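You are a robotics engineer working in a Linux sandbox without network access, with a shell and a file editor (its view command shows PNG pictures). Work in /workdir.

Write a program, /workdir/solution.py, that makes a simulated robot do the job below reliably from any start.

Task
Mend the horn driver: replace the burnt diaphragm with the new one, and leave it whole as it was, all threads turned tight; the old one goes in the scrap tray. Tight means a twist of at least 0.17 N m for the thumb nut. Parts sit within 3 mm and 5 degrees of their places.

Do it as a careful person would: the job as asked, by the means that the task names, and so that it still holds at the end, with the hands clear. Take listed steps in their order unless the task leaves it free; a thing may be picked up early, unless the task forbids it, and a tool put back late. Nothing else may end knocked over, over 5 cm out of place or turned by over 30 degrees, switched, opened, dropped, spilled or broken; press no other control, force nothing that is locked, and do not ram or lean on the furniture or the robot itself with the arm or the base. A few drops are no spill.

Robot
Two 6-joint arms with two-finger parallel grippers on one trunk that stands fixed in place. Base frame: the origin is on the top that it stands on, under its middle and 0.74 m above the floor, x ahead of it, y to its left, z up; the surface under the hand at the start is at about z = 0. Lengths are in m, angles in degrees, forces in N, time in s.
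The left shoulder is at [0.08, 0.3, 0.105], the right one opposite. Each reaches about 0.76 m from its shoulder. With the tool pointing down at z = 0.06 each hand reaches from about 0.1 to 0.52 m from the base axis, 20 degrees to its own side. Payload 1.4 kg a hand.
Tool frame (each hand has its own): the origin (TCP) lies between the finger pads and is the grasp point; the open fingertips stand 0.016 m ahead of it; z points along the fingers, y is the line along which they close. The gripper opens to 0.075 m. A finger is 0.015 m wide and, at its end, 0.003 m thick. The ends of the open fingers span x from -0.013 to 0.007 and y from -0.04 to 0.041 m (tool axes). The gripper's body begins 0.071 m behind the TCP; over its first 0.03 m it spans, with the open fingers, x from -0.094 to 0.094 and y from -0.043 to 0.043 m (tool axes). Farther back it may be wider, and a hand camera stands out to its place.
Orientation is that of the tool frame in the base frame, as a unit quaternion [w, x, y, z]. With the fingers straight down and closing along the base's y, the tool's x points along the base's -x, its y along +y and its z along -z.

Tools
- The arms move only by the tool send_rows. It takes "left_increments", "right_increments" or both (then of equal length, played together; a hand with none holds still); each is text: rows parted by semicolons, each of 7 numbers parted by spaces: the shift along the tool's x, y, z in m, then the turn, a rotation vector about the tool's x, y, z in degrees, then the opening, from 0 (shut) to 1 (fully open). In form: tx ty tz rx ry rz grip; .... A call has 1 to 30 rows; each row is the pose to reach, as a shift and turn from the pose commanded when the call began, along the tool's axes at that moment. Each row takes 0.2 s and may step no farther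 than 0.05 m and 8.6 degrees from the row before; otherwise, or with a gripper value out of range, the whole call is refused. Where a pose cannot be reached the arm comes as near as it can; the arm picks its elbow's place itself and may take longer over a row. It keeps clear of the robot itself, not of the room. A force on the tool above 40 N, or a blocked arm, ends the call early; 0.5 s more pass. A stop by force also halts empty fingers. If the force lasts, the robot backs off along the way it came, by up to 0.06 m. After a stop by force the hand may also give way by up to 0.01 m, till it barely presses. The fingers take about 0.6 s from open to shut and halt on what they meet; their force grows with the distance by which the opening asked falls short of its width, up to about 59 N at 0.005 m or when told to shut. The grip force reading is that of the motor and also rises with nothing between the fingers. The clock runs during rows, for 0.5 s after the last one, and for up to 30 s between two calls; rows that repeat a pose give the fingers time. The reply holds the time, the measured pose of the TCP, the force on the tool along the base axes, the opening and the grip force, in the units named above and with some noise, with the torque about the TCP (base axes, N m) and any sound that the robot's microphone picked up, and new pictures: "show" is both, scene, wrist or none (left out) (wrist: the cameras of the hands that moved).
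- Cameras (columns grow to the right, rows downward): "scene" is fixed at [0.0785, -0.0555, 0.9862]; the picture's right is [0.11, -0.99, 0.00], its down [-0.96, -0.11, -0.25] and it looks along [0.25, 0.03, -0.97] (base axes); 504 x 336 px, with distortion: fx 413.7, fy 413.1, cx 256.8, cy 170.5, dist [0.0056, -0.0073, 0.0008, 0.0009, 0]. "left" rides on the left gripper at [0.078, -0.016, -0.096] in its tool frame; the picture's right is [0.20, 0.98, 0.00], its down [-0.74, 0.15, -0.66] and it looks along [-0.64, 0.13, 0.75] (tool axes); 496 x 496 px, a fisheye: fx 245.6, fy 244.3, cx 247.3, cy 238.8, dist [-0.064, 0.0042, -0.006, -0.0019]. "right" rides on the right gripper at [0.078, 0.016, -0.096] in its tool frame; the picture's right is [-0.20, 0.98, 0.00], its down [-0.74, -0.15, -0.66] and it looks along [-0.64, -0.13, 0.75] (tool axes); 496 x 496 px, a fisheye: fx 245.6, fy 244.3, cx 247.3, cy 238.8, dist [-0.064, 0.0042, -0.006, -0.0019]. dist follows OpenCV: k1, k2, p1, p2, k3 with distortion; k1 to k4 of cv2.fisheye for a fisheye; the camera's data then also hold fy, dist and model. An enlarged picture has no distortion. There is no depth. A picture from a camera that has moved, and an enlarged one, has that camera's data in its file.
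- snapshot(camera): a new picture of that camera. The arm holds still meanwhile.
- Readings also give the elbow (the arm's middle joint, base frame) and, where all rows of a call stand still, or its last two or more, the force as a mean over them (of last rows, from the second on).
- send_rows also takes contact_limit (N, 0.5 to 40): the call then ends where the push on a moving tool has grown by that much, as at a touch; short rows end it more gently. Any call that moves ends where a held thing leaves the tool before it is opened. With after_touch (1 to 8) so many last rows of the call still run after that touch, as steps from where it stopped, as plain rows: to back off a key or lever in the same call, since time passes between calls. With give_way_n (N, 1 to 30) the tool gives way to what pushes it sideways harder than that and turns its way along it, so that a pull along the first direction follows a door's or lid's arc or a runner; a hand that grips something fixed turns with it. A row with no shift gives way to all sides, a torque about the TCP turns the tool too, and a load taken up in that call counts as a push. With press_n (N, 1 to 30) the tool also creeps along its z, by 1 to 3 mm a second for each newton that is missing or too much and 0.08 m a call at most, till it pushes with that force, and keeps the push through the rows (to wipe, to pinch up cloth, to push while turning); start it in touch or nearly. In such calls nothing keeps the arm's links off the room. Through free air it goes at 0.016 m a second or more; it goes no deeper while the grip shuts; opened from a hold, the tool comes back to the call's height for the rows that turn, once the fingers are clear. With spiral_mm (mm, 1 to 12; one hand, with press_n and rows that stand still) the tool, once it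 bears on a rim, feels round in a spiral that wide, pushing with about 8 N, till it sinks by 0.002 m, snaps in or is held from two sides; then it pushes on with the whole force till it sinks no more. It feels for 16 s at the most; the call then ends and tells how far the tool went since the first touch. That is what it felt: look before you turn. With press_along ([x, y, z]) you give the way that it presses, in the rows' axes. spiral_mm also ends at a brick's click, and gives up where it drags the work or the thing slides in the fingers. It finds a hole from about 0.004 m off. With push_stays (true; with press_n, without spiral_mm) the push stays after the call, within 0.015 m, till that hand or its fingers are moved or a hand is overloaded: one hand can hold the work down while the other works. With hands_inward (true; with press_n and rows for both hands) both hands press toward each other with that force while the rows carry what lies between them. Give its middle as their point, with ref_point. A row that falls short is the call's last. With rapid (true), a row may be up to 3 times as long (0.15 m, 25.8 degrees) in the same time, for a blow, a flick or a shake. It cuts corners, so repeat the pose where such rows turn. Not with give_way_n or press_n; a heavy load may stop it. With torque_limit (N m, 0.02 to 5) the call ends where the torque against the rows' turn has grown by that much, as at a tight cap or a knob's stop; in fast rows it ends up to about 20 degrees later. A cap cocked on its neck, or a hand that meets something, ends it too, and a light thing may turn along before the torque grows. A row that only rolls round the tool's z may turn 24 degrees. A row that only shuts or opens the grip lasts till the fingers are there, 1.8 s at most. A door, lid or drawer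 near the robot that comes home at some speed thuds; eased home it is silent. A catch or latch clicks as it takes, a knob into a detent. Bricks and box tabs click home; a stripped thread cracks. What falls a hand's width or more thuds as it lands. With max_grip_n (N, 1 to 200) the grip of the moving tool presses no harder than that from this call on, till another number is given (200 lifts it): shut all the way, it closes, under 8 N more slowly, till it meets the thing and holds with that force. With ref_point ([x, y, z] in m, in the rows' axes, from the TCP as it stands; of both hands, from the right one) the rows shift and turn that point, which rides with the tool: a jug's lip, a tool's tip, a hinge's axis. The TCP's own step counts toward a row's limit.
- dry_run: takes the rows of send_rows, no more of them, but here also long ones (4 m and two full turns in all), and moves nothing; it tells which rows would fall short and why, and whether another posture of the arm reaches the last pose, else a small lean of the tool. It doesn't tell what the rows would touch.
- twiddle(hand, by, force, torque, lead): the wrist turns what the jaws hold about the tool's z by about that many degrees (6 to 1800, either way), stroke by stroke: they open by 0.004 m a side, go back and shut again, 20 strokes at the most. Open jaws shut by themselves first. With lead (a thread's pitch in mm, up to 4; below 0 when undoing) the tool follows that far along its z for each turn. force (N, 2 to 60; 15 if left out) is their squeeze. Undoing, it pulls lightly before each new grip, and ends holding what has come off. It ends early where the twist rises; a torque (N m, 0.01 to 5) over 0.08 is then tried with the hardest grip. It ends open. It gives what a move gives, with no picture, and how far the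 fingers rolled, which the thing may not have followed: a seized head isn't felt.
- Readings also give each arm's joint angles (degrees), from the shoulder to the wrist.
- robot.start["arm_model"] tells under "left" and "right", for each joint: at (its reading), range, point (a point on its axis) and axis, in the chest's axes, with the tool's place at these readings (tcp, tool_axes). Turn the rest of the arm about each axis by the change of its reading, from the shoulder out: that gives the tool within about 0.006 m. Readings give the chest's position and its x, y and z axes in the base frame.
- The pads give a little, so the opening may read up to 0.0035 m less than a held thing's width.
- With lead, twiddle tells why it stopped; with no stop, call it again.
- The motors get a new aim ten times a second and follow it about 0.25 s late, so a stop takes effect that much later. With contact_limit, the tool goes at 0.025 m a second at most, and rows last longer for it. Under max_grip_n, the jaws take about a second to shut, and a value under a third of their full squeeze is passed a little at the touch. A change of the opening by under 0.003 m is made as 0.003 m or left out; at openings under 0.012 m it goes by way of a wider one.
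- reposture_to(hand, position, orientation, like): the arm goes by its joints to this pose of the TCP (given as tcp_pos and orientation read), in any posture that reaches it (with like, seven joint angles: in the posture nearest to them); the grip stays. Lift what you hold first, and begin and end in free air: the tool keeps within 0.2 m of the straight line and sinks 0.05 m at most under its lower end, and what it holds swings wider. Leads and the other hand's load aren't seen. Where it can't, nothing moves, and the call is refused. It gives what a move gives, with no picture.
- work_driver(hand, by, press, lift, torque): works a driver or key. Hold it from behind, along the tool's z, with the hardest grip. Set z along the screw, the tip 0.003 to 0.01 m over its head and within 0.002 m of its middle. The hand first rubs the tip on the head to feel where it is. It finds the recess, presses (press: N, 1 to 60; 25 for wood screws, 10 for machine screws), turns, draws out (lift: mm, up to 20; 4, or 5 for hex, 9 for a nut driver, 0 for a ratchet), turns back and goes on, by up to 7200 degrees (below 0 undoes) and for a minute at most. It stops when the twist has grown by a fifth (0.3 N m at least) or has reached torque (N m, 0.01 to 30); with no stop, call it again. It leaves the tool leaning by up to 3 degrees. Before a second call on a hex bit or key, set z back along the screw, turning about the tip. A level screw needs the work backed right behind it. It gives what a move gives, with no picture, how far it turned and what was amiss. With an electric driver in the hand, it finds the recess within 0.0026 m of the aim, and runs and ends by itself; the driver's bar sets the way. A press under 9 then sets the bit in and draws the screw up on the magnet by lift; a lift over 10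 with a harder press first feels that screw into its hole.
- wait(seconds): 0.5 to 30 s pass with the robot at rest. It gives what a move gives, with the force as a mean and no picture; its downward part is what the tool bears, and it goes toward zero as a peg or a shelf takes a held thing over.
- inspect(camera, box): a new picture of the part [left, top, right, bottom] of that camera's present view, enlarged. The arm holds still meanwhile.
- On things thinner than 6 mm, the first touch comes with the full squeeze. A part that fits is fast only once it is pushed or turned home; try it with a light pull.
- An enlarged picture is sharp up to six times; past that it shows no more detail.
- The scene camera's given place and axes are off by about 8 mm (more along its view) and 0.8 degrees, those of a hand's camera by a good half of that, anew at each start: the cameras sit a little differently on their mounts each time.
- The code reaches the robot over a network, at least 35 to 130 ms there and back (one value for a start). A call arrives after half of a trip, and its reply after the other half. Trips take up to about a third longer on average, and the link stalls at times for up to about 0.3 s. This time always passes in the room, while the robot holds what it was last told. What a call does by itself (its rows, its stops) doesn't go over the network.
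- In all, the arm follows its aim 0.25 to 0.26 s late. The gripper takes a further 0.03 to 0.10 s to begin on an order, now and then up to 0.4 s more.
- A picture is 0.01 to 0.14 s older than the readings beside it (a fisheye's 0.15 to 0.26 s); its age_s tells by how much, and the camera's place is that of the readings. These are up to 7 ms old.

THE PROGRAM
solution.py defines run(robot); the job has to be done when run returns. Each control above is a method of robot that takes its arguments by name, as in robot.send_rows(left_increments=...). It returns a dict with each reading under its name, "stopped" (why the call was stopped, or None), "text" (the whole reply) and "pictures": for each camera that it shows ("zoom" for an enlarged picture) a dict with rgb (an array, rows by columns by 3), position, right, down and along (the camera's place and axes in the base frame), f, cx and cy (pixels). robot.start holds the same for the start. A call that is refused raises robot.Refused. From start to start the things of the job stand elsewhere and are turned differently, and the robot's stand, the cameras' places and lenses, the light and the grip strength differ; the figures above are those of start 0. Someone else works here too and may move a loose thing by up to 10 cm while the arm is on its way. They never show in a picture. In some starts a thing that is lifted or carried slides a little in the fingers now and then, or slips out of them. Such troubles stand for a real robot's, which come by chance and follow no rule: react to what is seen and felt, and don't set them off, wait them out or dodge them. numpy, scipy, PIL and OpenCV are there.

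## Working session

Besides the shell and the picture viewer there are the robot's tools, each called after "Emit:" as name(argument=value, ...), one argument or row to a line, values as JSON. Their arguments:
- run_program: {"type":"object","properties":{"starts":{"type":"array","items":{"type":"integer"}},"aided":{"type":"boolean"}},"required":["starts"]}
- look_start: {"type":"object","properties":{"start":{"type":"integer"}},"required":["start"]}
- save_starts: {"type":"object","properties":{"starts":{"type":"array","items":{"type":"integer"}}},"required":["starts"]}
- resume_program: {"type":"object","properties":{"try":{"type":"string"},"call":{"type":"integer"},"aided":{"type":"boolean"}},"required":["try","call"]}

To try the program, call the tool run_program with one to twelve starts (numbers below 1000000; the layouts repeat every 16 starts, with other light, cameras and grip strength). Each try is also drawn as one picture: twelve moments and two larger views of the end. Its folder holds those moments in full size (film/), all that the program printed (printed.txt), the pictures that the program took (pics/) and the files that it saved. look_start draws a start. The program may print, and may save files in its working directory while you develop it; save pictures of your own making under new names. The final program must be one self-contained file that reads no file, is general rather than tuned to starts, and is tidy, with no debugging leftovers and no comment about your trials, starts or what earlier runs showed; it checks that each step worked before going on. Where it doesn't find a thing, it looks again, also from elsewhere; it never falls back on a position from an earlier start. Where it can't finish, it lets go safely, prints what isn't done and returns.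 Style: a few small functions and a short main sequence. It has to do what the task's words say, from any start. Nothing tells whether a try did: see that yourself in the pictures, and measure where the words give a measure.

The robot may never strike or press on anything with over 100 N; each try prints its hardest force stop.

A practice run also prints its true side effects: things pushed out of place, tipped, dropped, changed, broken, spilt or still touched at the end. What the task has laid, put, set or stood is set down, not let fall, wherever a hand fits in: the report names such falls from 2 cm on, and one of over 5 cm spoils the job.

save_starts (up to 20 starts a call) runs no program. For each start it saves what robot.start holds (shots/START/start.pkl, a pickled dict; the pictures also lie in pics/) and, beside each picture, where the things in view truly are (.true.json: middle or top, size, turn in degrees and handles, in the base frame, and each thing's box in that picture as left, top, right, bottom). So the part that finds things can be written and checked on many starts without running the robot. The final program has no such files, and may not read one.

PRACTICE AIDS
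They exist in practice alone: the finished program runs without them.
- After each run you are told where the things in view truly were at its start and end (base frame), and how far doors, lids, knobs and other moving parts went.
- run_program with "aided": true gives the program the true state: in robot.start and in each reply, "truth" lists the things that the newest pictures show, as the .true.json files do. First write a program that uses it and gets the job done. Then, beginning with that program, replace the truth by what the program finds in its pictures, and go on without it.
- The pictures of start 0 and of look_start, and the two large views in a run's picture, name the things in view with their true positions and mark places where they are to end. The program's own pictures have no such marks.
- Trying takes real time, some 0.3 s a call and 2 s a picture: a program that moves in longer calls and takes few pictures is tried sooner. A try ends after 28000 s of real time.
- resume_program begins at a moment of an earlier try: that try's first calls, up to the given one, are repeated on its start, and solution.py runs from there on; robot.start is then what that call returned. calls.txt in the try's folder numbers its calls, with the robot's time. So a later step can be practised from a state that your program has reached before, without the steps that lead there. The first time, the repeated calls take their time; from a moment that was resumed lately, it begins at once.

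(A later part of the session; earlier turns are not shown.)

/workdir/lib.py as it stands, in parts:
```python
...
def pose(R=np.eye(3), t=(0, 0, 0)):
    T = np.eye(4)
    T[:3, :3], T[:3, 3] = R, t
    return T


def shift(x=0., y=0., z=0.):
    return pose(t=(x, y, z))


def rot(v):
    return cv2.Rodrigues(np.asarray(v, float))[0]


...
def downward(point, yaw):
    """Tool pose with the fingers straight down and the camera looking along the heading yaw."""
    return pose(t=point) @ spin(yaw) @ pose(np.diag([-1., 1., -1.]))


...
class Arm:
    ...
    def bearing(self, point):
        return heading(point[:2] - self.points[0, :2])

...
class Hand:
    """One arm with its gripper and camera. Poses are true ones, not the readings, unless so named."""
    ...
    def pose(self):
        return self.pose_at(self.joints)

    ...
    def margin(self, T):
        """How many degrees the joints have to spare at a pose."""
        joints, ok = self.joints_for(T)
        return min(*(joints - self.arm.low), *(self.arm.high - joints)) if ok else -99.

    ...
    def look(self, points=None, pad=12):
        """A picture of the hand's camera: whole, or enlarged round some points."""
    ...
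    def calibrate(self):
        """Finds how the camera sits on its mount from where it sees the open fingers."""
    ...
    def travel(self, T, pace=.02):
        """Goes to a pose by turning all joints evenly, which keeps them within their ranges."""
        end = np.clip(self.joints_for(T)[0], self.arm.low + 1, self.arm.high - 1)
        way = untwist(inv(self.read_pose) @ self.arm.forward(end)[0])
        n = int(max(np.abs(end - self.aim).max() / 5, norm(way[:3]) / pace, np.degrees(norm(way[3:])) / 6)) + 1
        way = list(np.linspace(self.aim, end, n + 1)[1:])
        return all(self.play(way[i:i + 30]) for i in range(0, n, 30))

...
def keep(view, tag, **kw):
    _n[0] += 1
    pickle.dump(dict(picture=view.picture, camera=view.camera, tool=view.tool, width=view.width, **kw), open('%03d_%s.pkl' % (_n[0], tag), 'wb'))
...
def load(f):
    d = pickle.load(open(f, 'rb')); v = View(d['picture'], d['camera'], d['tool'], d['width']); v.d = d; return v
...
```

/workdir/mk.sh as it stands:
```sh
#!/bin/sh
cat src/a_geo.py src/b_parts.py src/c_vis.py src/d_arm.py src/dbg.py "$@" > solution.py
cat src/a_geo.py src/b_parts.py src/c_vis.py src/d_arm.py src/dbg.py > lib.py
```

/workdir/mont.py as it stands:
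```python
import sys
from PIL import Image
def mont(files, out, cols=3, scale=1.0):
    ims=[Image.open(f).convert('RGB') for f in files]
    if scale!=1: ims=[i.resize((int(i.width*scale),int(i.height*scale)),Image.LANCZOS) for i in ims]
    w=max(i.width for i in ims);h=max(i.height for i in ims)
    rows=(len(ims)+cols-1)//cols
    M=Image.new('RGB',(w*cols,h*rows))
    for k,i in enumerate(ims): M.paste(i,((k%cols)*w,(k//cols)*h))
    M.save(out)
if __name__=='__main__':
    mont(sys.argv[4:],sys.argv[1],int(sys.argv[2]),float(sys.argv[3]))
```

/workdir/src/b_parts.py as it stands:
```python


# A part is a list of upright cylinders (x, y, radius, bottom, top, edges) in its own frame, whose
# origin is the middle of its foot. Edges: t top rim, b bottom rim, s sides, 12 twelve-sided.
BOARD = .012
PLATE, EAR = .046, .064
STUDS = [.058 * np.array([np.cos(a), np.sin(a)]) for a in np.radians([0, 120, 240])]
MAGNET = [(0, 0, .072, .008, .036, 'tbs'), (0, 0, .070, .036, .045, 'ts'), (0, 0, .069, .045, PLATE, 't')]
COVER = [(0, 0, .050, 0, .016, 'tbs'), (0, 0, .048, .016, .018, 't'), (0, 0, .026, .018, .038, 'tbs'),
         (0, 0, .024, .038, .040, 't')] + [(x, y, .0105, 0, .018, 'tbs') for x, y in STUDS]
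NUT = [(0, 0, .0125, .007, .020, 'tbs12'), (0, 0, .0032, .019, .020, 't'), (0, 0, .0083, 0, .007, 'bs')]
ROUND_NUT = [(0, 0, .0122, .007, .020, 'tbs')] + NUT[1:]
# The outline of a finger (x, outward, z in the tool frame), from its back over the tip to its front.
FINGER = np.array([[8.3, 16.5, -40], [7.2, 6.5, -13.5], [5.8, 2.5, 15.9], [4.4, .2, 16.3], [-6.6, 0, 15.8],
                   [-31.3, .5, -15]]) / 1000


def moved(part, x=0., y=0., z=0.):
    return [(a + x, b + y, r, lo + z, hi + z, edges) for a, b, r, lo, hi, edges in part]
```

View /workdir/v/a.png

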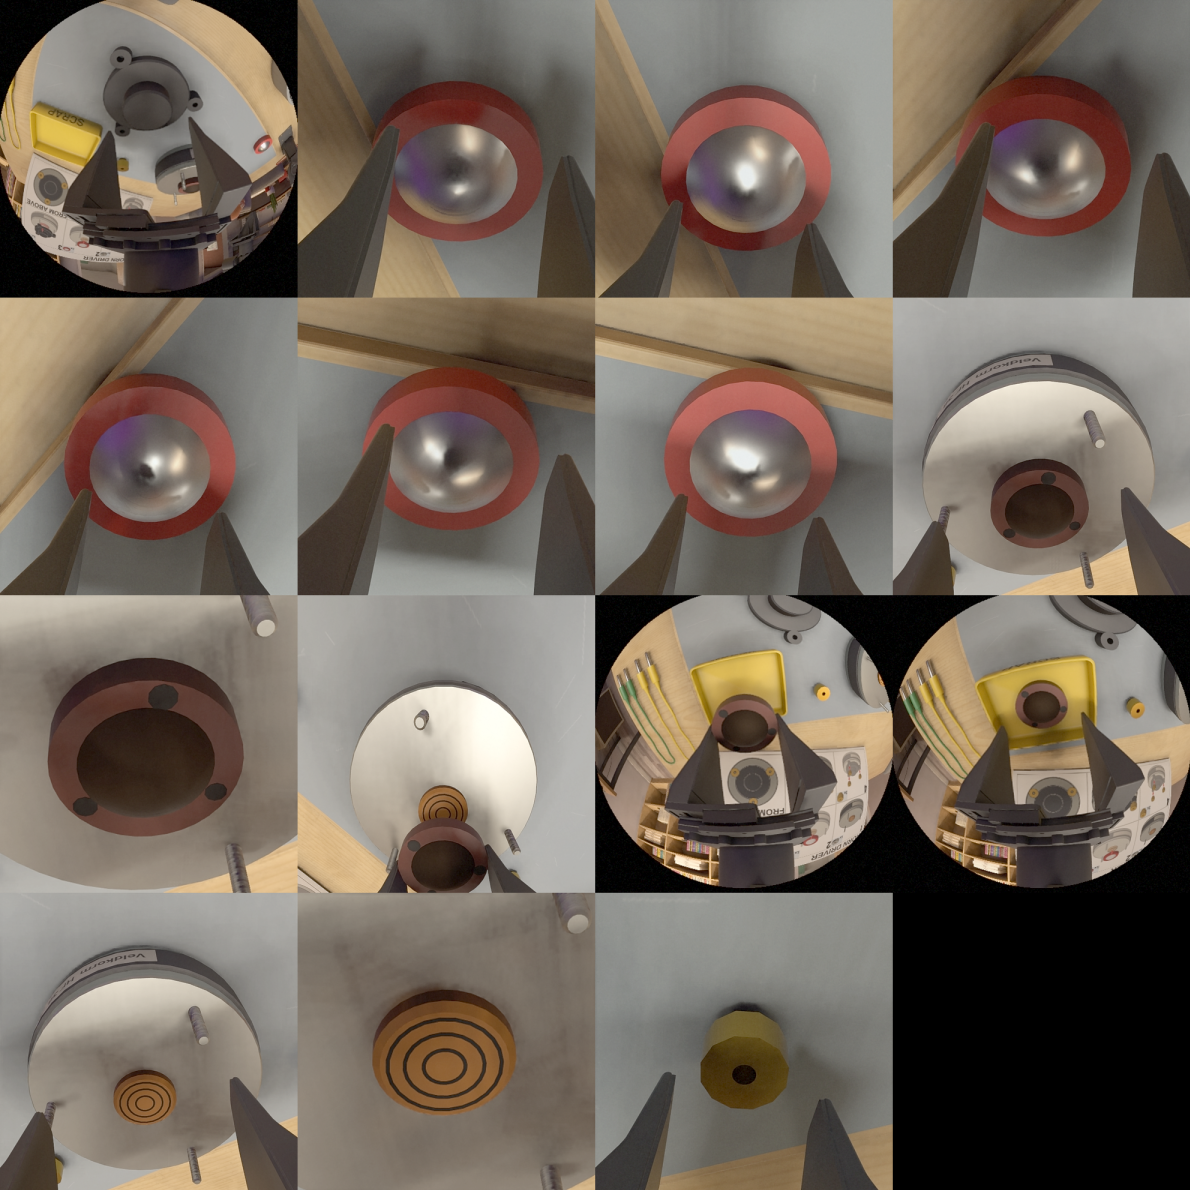

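```bash
cd /workdir && python3 - <<'E'
import json,pickle,numpy as np,glob
from lib import *
for s in range(36):
    T={}
    for f in glob.glob('shots/%d/pics/*.true.json'%s):
        for t in json.load(open(f))['things']: T[t['name']]=t
    st=pickle.load(open('shots/%d/start.pkl'%s,'rb'))
    m=T['horn driver magnet'];n=T.get('new diaphragm',{});tr=T['scrap tray'];l=T.get('horn driver leaflet',{})
    print(s,m['centre'][:2],m['yaw'],'| new',n.get('centre'),n.get('tilt'),'| tray',tr['centre'][:2],tr['yaw'],'| leaf',l.get('centre'),l.get('yaw'),'|',np.round(st['left_tcp_pos'],2),np.round(st['right_tcp_pos'],2), sorted(set(T)-{'horn driver magnet','new diaphragm','scrap tray','horn driver leaflet','back cover','thumb nut','scrap'}) if s in(0,1,17) else '')
E
python3 mont.py v/a.png 4 0.6 $(for s in 1 3 5 7 10 12 14 15 20 25 30 35; do echo shots/$s/pics/000_scene.png; done)
```

```text
0 [0.3, 0.004] -85.0 | new [0.147, 0.128, 0.023] 0 | tray [0.33, -0.245] -90.0 | leaf [0.599, -0.14, 0.133] -101.0 | [0.4  0.3  0.11] [ 0.4  -0.3   0.13] ['green patch lead', 'green patch plug', 'orange band t-shirt', 'yellow patch lead', 'yellow patch plug']
1 [0.297, -0.009] -125.0 | new [0.122, 0.143, 0.023] 0 | tray [0.33, -0.245] -90.0 | leaf [0.612, -0.06, 0.133] -74.0 | [0.4  0.3  0.12] [ 0.4  -0.3   0.13] ['green patch lead', 'green patch plug', 'orange band t-shirt', 'yellow patch lead', 'yellow patch plug']
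2 [0.255, -0.061] -107.0 | new [0.155, 0.125, 0.023] 0 | tray [0.335, -0.254] -91.0 | leaf None None | [0.4  0.3  0.13] [ 0.4  -0.3   0.13] 
3 [0.325, -0.057] -110.0 | new [0.107, 0.147, 0.019] 18 | tray [0.33, -0.245] -90.0 | leaf [0.608, -0.048, 0.133] -107.0 | [0.4  0.3  0.12] [ 0.4  -0.3   0.12] 
4 [0.214, -0.059] -95.0 | new [0.104, 0.101, 0.018] 17 | tray [0.33, -0.245] -90.0 | leaf [0.602, -0.134, 0.133] -91.0 | [0.4  0.3  0.12] [ 0.4  -0.3   0.12] 
5 [0.227, -0.053] -79.0 | new [0.114, 0.085, 0.021] 23 | tray [0.33, -0.245] -90.0 | leaf [0.557, -0.13, 0.133] -95.0 | [0.4  0.3  0.12] [ 0.4  -0.3   0.12] 
6 [0.282, -0.036] -66.0 | new [0.145, 0.136, 0.017] 13 | tray [0.38, -0.245] -90.0 | leaf [0.603, -0.088, 0.133] -96.0 | [0.4  0.3  0.12] [ 0.4  -0.3   0.12] 
7 [0.345, -0.029] -91.0 | new [0.165, 0.049, 0.021] 24 | tray [0.38, -0.245] -90.0 | leaf None None | [0.4  0.3  0.12] [ 0.4  -0.3   0.12] 
8 [0.328, -0.04] -124.0 | new [0.169, 0.026, 0.023] 0 | tray [0.334, -0.279] -90.0 | leaf None None | [0.4  0.3  0.12] [ 0.4  -0.3   0.13] 
9 [0.33, 0.036] -106.0 | new [0.124, -0.071, 0.021] 25 | tray [0.34, -0.249] -89.0 | leaf [0.584, -0.114, 0.133] -100.0 | [0.4  0.3  0.12] [ 0.4  -0.3   0.12] 
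10 [0.269, 0.002] -99.0 | new [0.117, 0.02, 0.021] 23 | tray [0.33, -0.255] -90.0 | leaf [0.582, -0.029, 0.133] -93.0 | [0.4  0.3  0.12] [ 0.4  -0.3   0.12] 
11 [0.339, -0.067] -97.0 | new [0.236, 0.085, 0.023] 0 | tray [0.38, -0.245] -90.0 | leaf None None | [0.4  0.3  0.11] [ 0.4  -0.3   0.12] 
12 [0.353, -0.028] -129.0 | new [0.16, -0.046, 0.02] 20 | tray [0.38, -0.245] -90.0 | leaf [0.62, -0.087, 0.133] -93.0 | [0.39 0.3  0.12] [ 0.4  -0.3   0.12] 
13 [0.33, -0.04] -117.0 | new [0.183, 0.109, 0.023] 0 | tray [0.388, -0.263] -89.0 | leaf None None | [0.4  0.3  0.12] [ 0.4  -0.3   0.12] 
14 [0.313, -0.043] -92.0 | new [0.174, -0.067, 0.023] 0 | tray [0.333, -0.272] -90.0 | leaf [0.558, 0.054, 0.133] -87.0 | [0.4  0.3  0.12] [ 0.4  -0.3   0.12] 
15 [0.332, 0.006] -81.0 | new [0.131, 0.111, 0.023] 0 | tray [0.334, -0.246] -90.0 | leaf [0.589, -0.026, 0.133] -80.0 | [0.4  0.3  0.12] [ 0.4  -0.3   0.13] 
16 [0.3, 0.004] -85.0 | new [0.147, 0.128, 0.023] 0 | tray [0.33, -0.245] -90.0 | leaf [0.599, -0.14, 0.133] -101.0 | [0.4  0.3  0.11] [ 0.4  -0.3   0.13] 
17 [0.297, -0.009] -125.0 | new [0.122, 0.143, 0.023] 0 | tray [0.33, -0.245] -90.0 | leaf [0.612, -0.06, 0.133] -74.0 | [0.4  0.3  0.12] [ 0.4  -0.3   0.13] ['green patch lead', 'green patch plug', 'orange band t-shirt', 'yellow patch lead', 'yellow patch plug']
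18 [0.255, -0.061] -107.0 | new [0.155, 0.125, 0.023] 0 | tray [0.335, -0.254] -91.0 | leaf None None | [0.4  0.3  0.13] [ 0.4  -0.3   0.13] 
19 [0.325, -0.057] -110.0 | new [0.107, 0.147, 0.019] 18 | tray [0.33, -0.245] -90.0 | leaf [0.608, -0.048, 0.133] -107.0 | [0.4  0.3  0.12] [ 0.4  -0.3   0.12] 
20 [0.214, -0.059] -95.0 | new [0.104, 0.101, 0.018] 17 | tray [0.33, -0.245] -90.0 | leaf [0.602, -0.134, 0.133] -91.0 | [0.4  0.3  0.12] [ 0.4  -0.3   0.12] 
21 [0.227, -0.053] -79.0 | new [0.114, 0.085, 0.021] 23 | tray [0.33, -0.245] -90.0 | leaf [0.557, -0.13, 0.133] -95.0 | [0.4  0.3  0.12] [ 0.4  -0.3   0.12] 
22 [0.282, -0.036] -66.0 | new [0.145, 0.136, 0.017] 13 | tray [0.38, -0.245] -90.0 | leaf [0.603, -0.088, 0.133] -96.0 | [0.4  0.3  0.12] [ 0.4  -0.3   0.12] 
23 [0.345, -0.029] -91.0 | new [0.165, 0.049, 0.021] 24 | tray [0.38, -0.245] -90.0 | leaf None None | [0.4  0.3  0.12] [ 0.4  -0.3   0.12] 
24 [0.328, -0.04] -124.0 | new [0.169, 0.026, 0.023] 0 | tray [0.334, -0.279] -90.0 | leaf None None | [0.4  0.3  0.12] [ 0.4  -0.3   0.13] 
25 [0.33, 0.036] -106.0 | new [0.124, -0.071, 0.021] 25 | tray [0.34, -0.249] -89.0 | leaf [0.584, -0.114, 0.133] -100.0 | [0.4  0.3  0.12] [ 0.4  -0.3   0.12] 
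26 [0.269, 0.002] -99.0 | new [0.117, 0.02, 0.021] 23 | tray [0.33, -0.255] -90.0 | leaf [0.582, -0.029, 0.133] -93.0 | [0.4  0.3  0.12] [ 0.4  -0.3   0.12] 
27 [0.339, -0.067] -97.0 | new [0.236, 0.085, 0.023] 0 | tray [0.38, -0.245] -90.0 | leaf None None | [0.4  0.3  0.12] [ 0.4  -0.3   0.12] 
28 [0.353, -0.028] -129.0 | new [0.16, -0.046, 0.02] 20 | tray [0.38, -0.245] -90.0 | leaf [0.62, -0.087, 0.133] -93.0 | [0.39 0.3  0.12] [ 0.4  -0.3   0.12] 
29 [0.33, -0.04] -117.0 | new [0.183, 0.109, 0.023] 0 | tray [0.388, -0.263] -89.0 | leaf None None | [0.4  0.3  0.12] [ 0.4  -0.3   0.12] 
30 [0.313, -0.043] -92.0 | new [0.174, -0.067, 0.023] 0 | tray [0.333, -0.272] -90.0 | leaf [0.558, 0.054, 0.133] -87.0 | [0.4  0.3  0.12] [ 0.4  -0.3   0.12] 
31 [0.332, 0.006] -81.0 | new [0.131, 0.111, 0.023] 0 | tray [0.334, -0.246] -90.0 | leaf [0.589, -0.026, 0.133] -80.0 | [0.4  0.3  0.12] [ 0.4  -0.3   0.13] 
32 [0.3, 0.004] -85.0 | new [0.147, 0.128, 0.023] 0 | tray [0.33, -0.245] -90.0 | leaf [0.599, -0.14, 0.133] -101.0 | [0.4  0.3  0.11] [ 0.4  -0.3   0.13] 
33 [0.297, -0.009] -125.0 | new [0.122, 0.143, 0.023] 0 | tray [0.33, -0.245] -90.0 | leaf [0.612, -0.06, 0.133] -74.0 | [0.4  0.3  0.12] [ 0.4  -0.3   0.13] 
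34 [0.255, -0.061] -107.0 | new [0.155, 0.125, 0.023] 0 | tray [0.335, -0.254] -91.0 | leaf None None | [0.4  0.3  0.13] [ 0.4  -0.3   0.13] 
35 [0.325, -0.057] -110.0 | new [0.107, 0.147, 0.019] 18 | tray [0.33, -0.245] -90.0 | leaf [0.608, -0.048, 0.133] -107.0 | [0.4  0.3  0.12] [ 0.4  -0.3   0.12] 
```

View /workdir/v/a.png

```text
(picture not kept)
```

```bash
cd /workdir && cat > dev/s1.py <<'E'

PADS = .010
def grasp(point, yaw, lean):
    return downward(point, yaw) @ pose(rot([0, -np.radians(lean), 0])) @ shift(z=-PADS)
def run(robot):
    hands = [Hand(robot, s) for s in ('left', 'right')]
    for h in hands:
        h.home = downward([.28, h.arm.points[0, 1], .16], 0); h.travel(h.home)
    for h, spots in zip(hands, ([(.27, .07), (.36, .19), (.18, .06)], [(.27, -.11), (.37, -.25), (.18, -.08)])):
        for k, (x, y) in enumerate(spots):
            p = np.array([x, y, .15]); G = grasp(p, h.arm.bearing(p), 8)
            h.travel(G)
            if k == 0: print('%.2f' % h.calibrate(), end=' ')
            keep(h.look(), h.side, truth=h.reply.get('truth'), joints=h.joints, mount=h.mount)
        h.travel(h.home)
E
./mk.sh dev/s1.py && python3 - <<'E'
from lib import *
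st=pickle.load(open('shots/0/start.pkl','rb'))
class R: start=st
def grasp(point, yaw, lean):
    return downward(point, yaw) @ pose(rot([0, -np.radians(lean), 0])) @ shift(z=-.01)
for s,spots in zip(('left','right'),([(.27, .07), (.36, .19), (.18, .06)], [(.27, -.11), (.37, -.25), (.18, -.08)])):
    h=Hand(R,s)
    for x,y in spots:
        p=np.array([x,y,.15]); print(s,p,h.margin(grasp(p,h.arm.bearing(p),8)),h.margin(grasp(p,h.arm.bearing(p),0)))
E
```

```text
left [0.27 0.07 0.15] 10.627613123006583 1.1943303929392215
left [0.36 0.19 0.15] 10.21238332750714 0.44354106763397283
left [0.18 0.06 0.15] 11.752627783986455 3.833241044098415
right [ 0.27 -0.11  0.15] 11.543845252073652 3.13426879397592
right [ 0.37 -0.25  0.15] 10.490163065351666 0.9509225183677614
right [ 0.18 -0.08  0.15] 11.714864367998672 4.342727324883796
```

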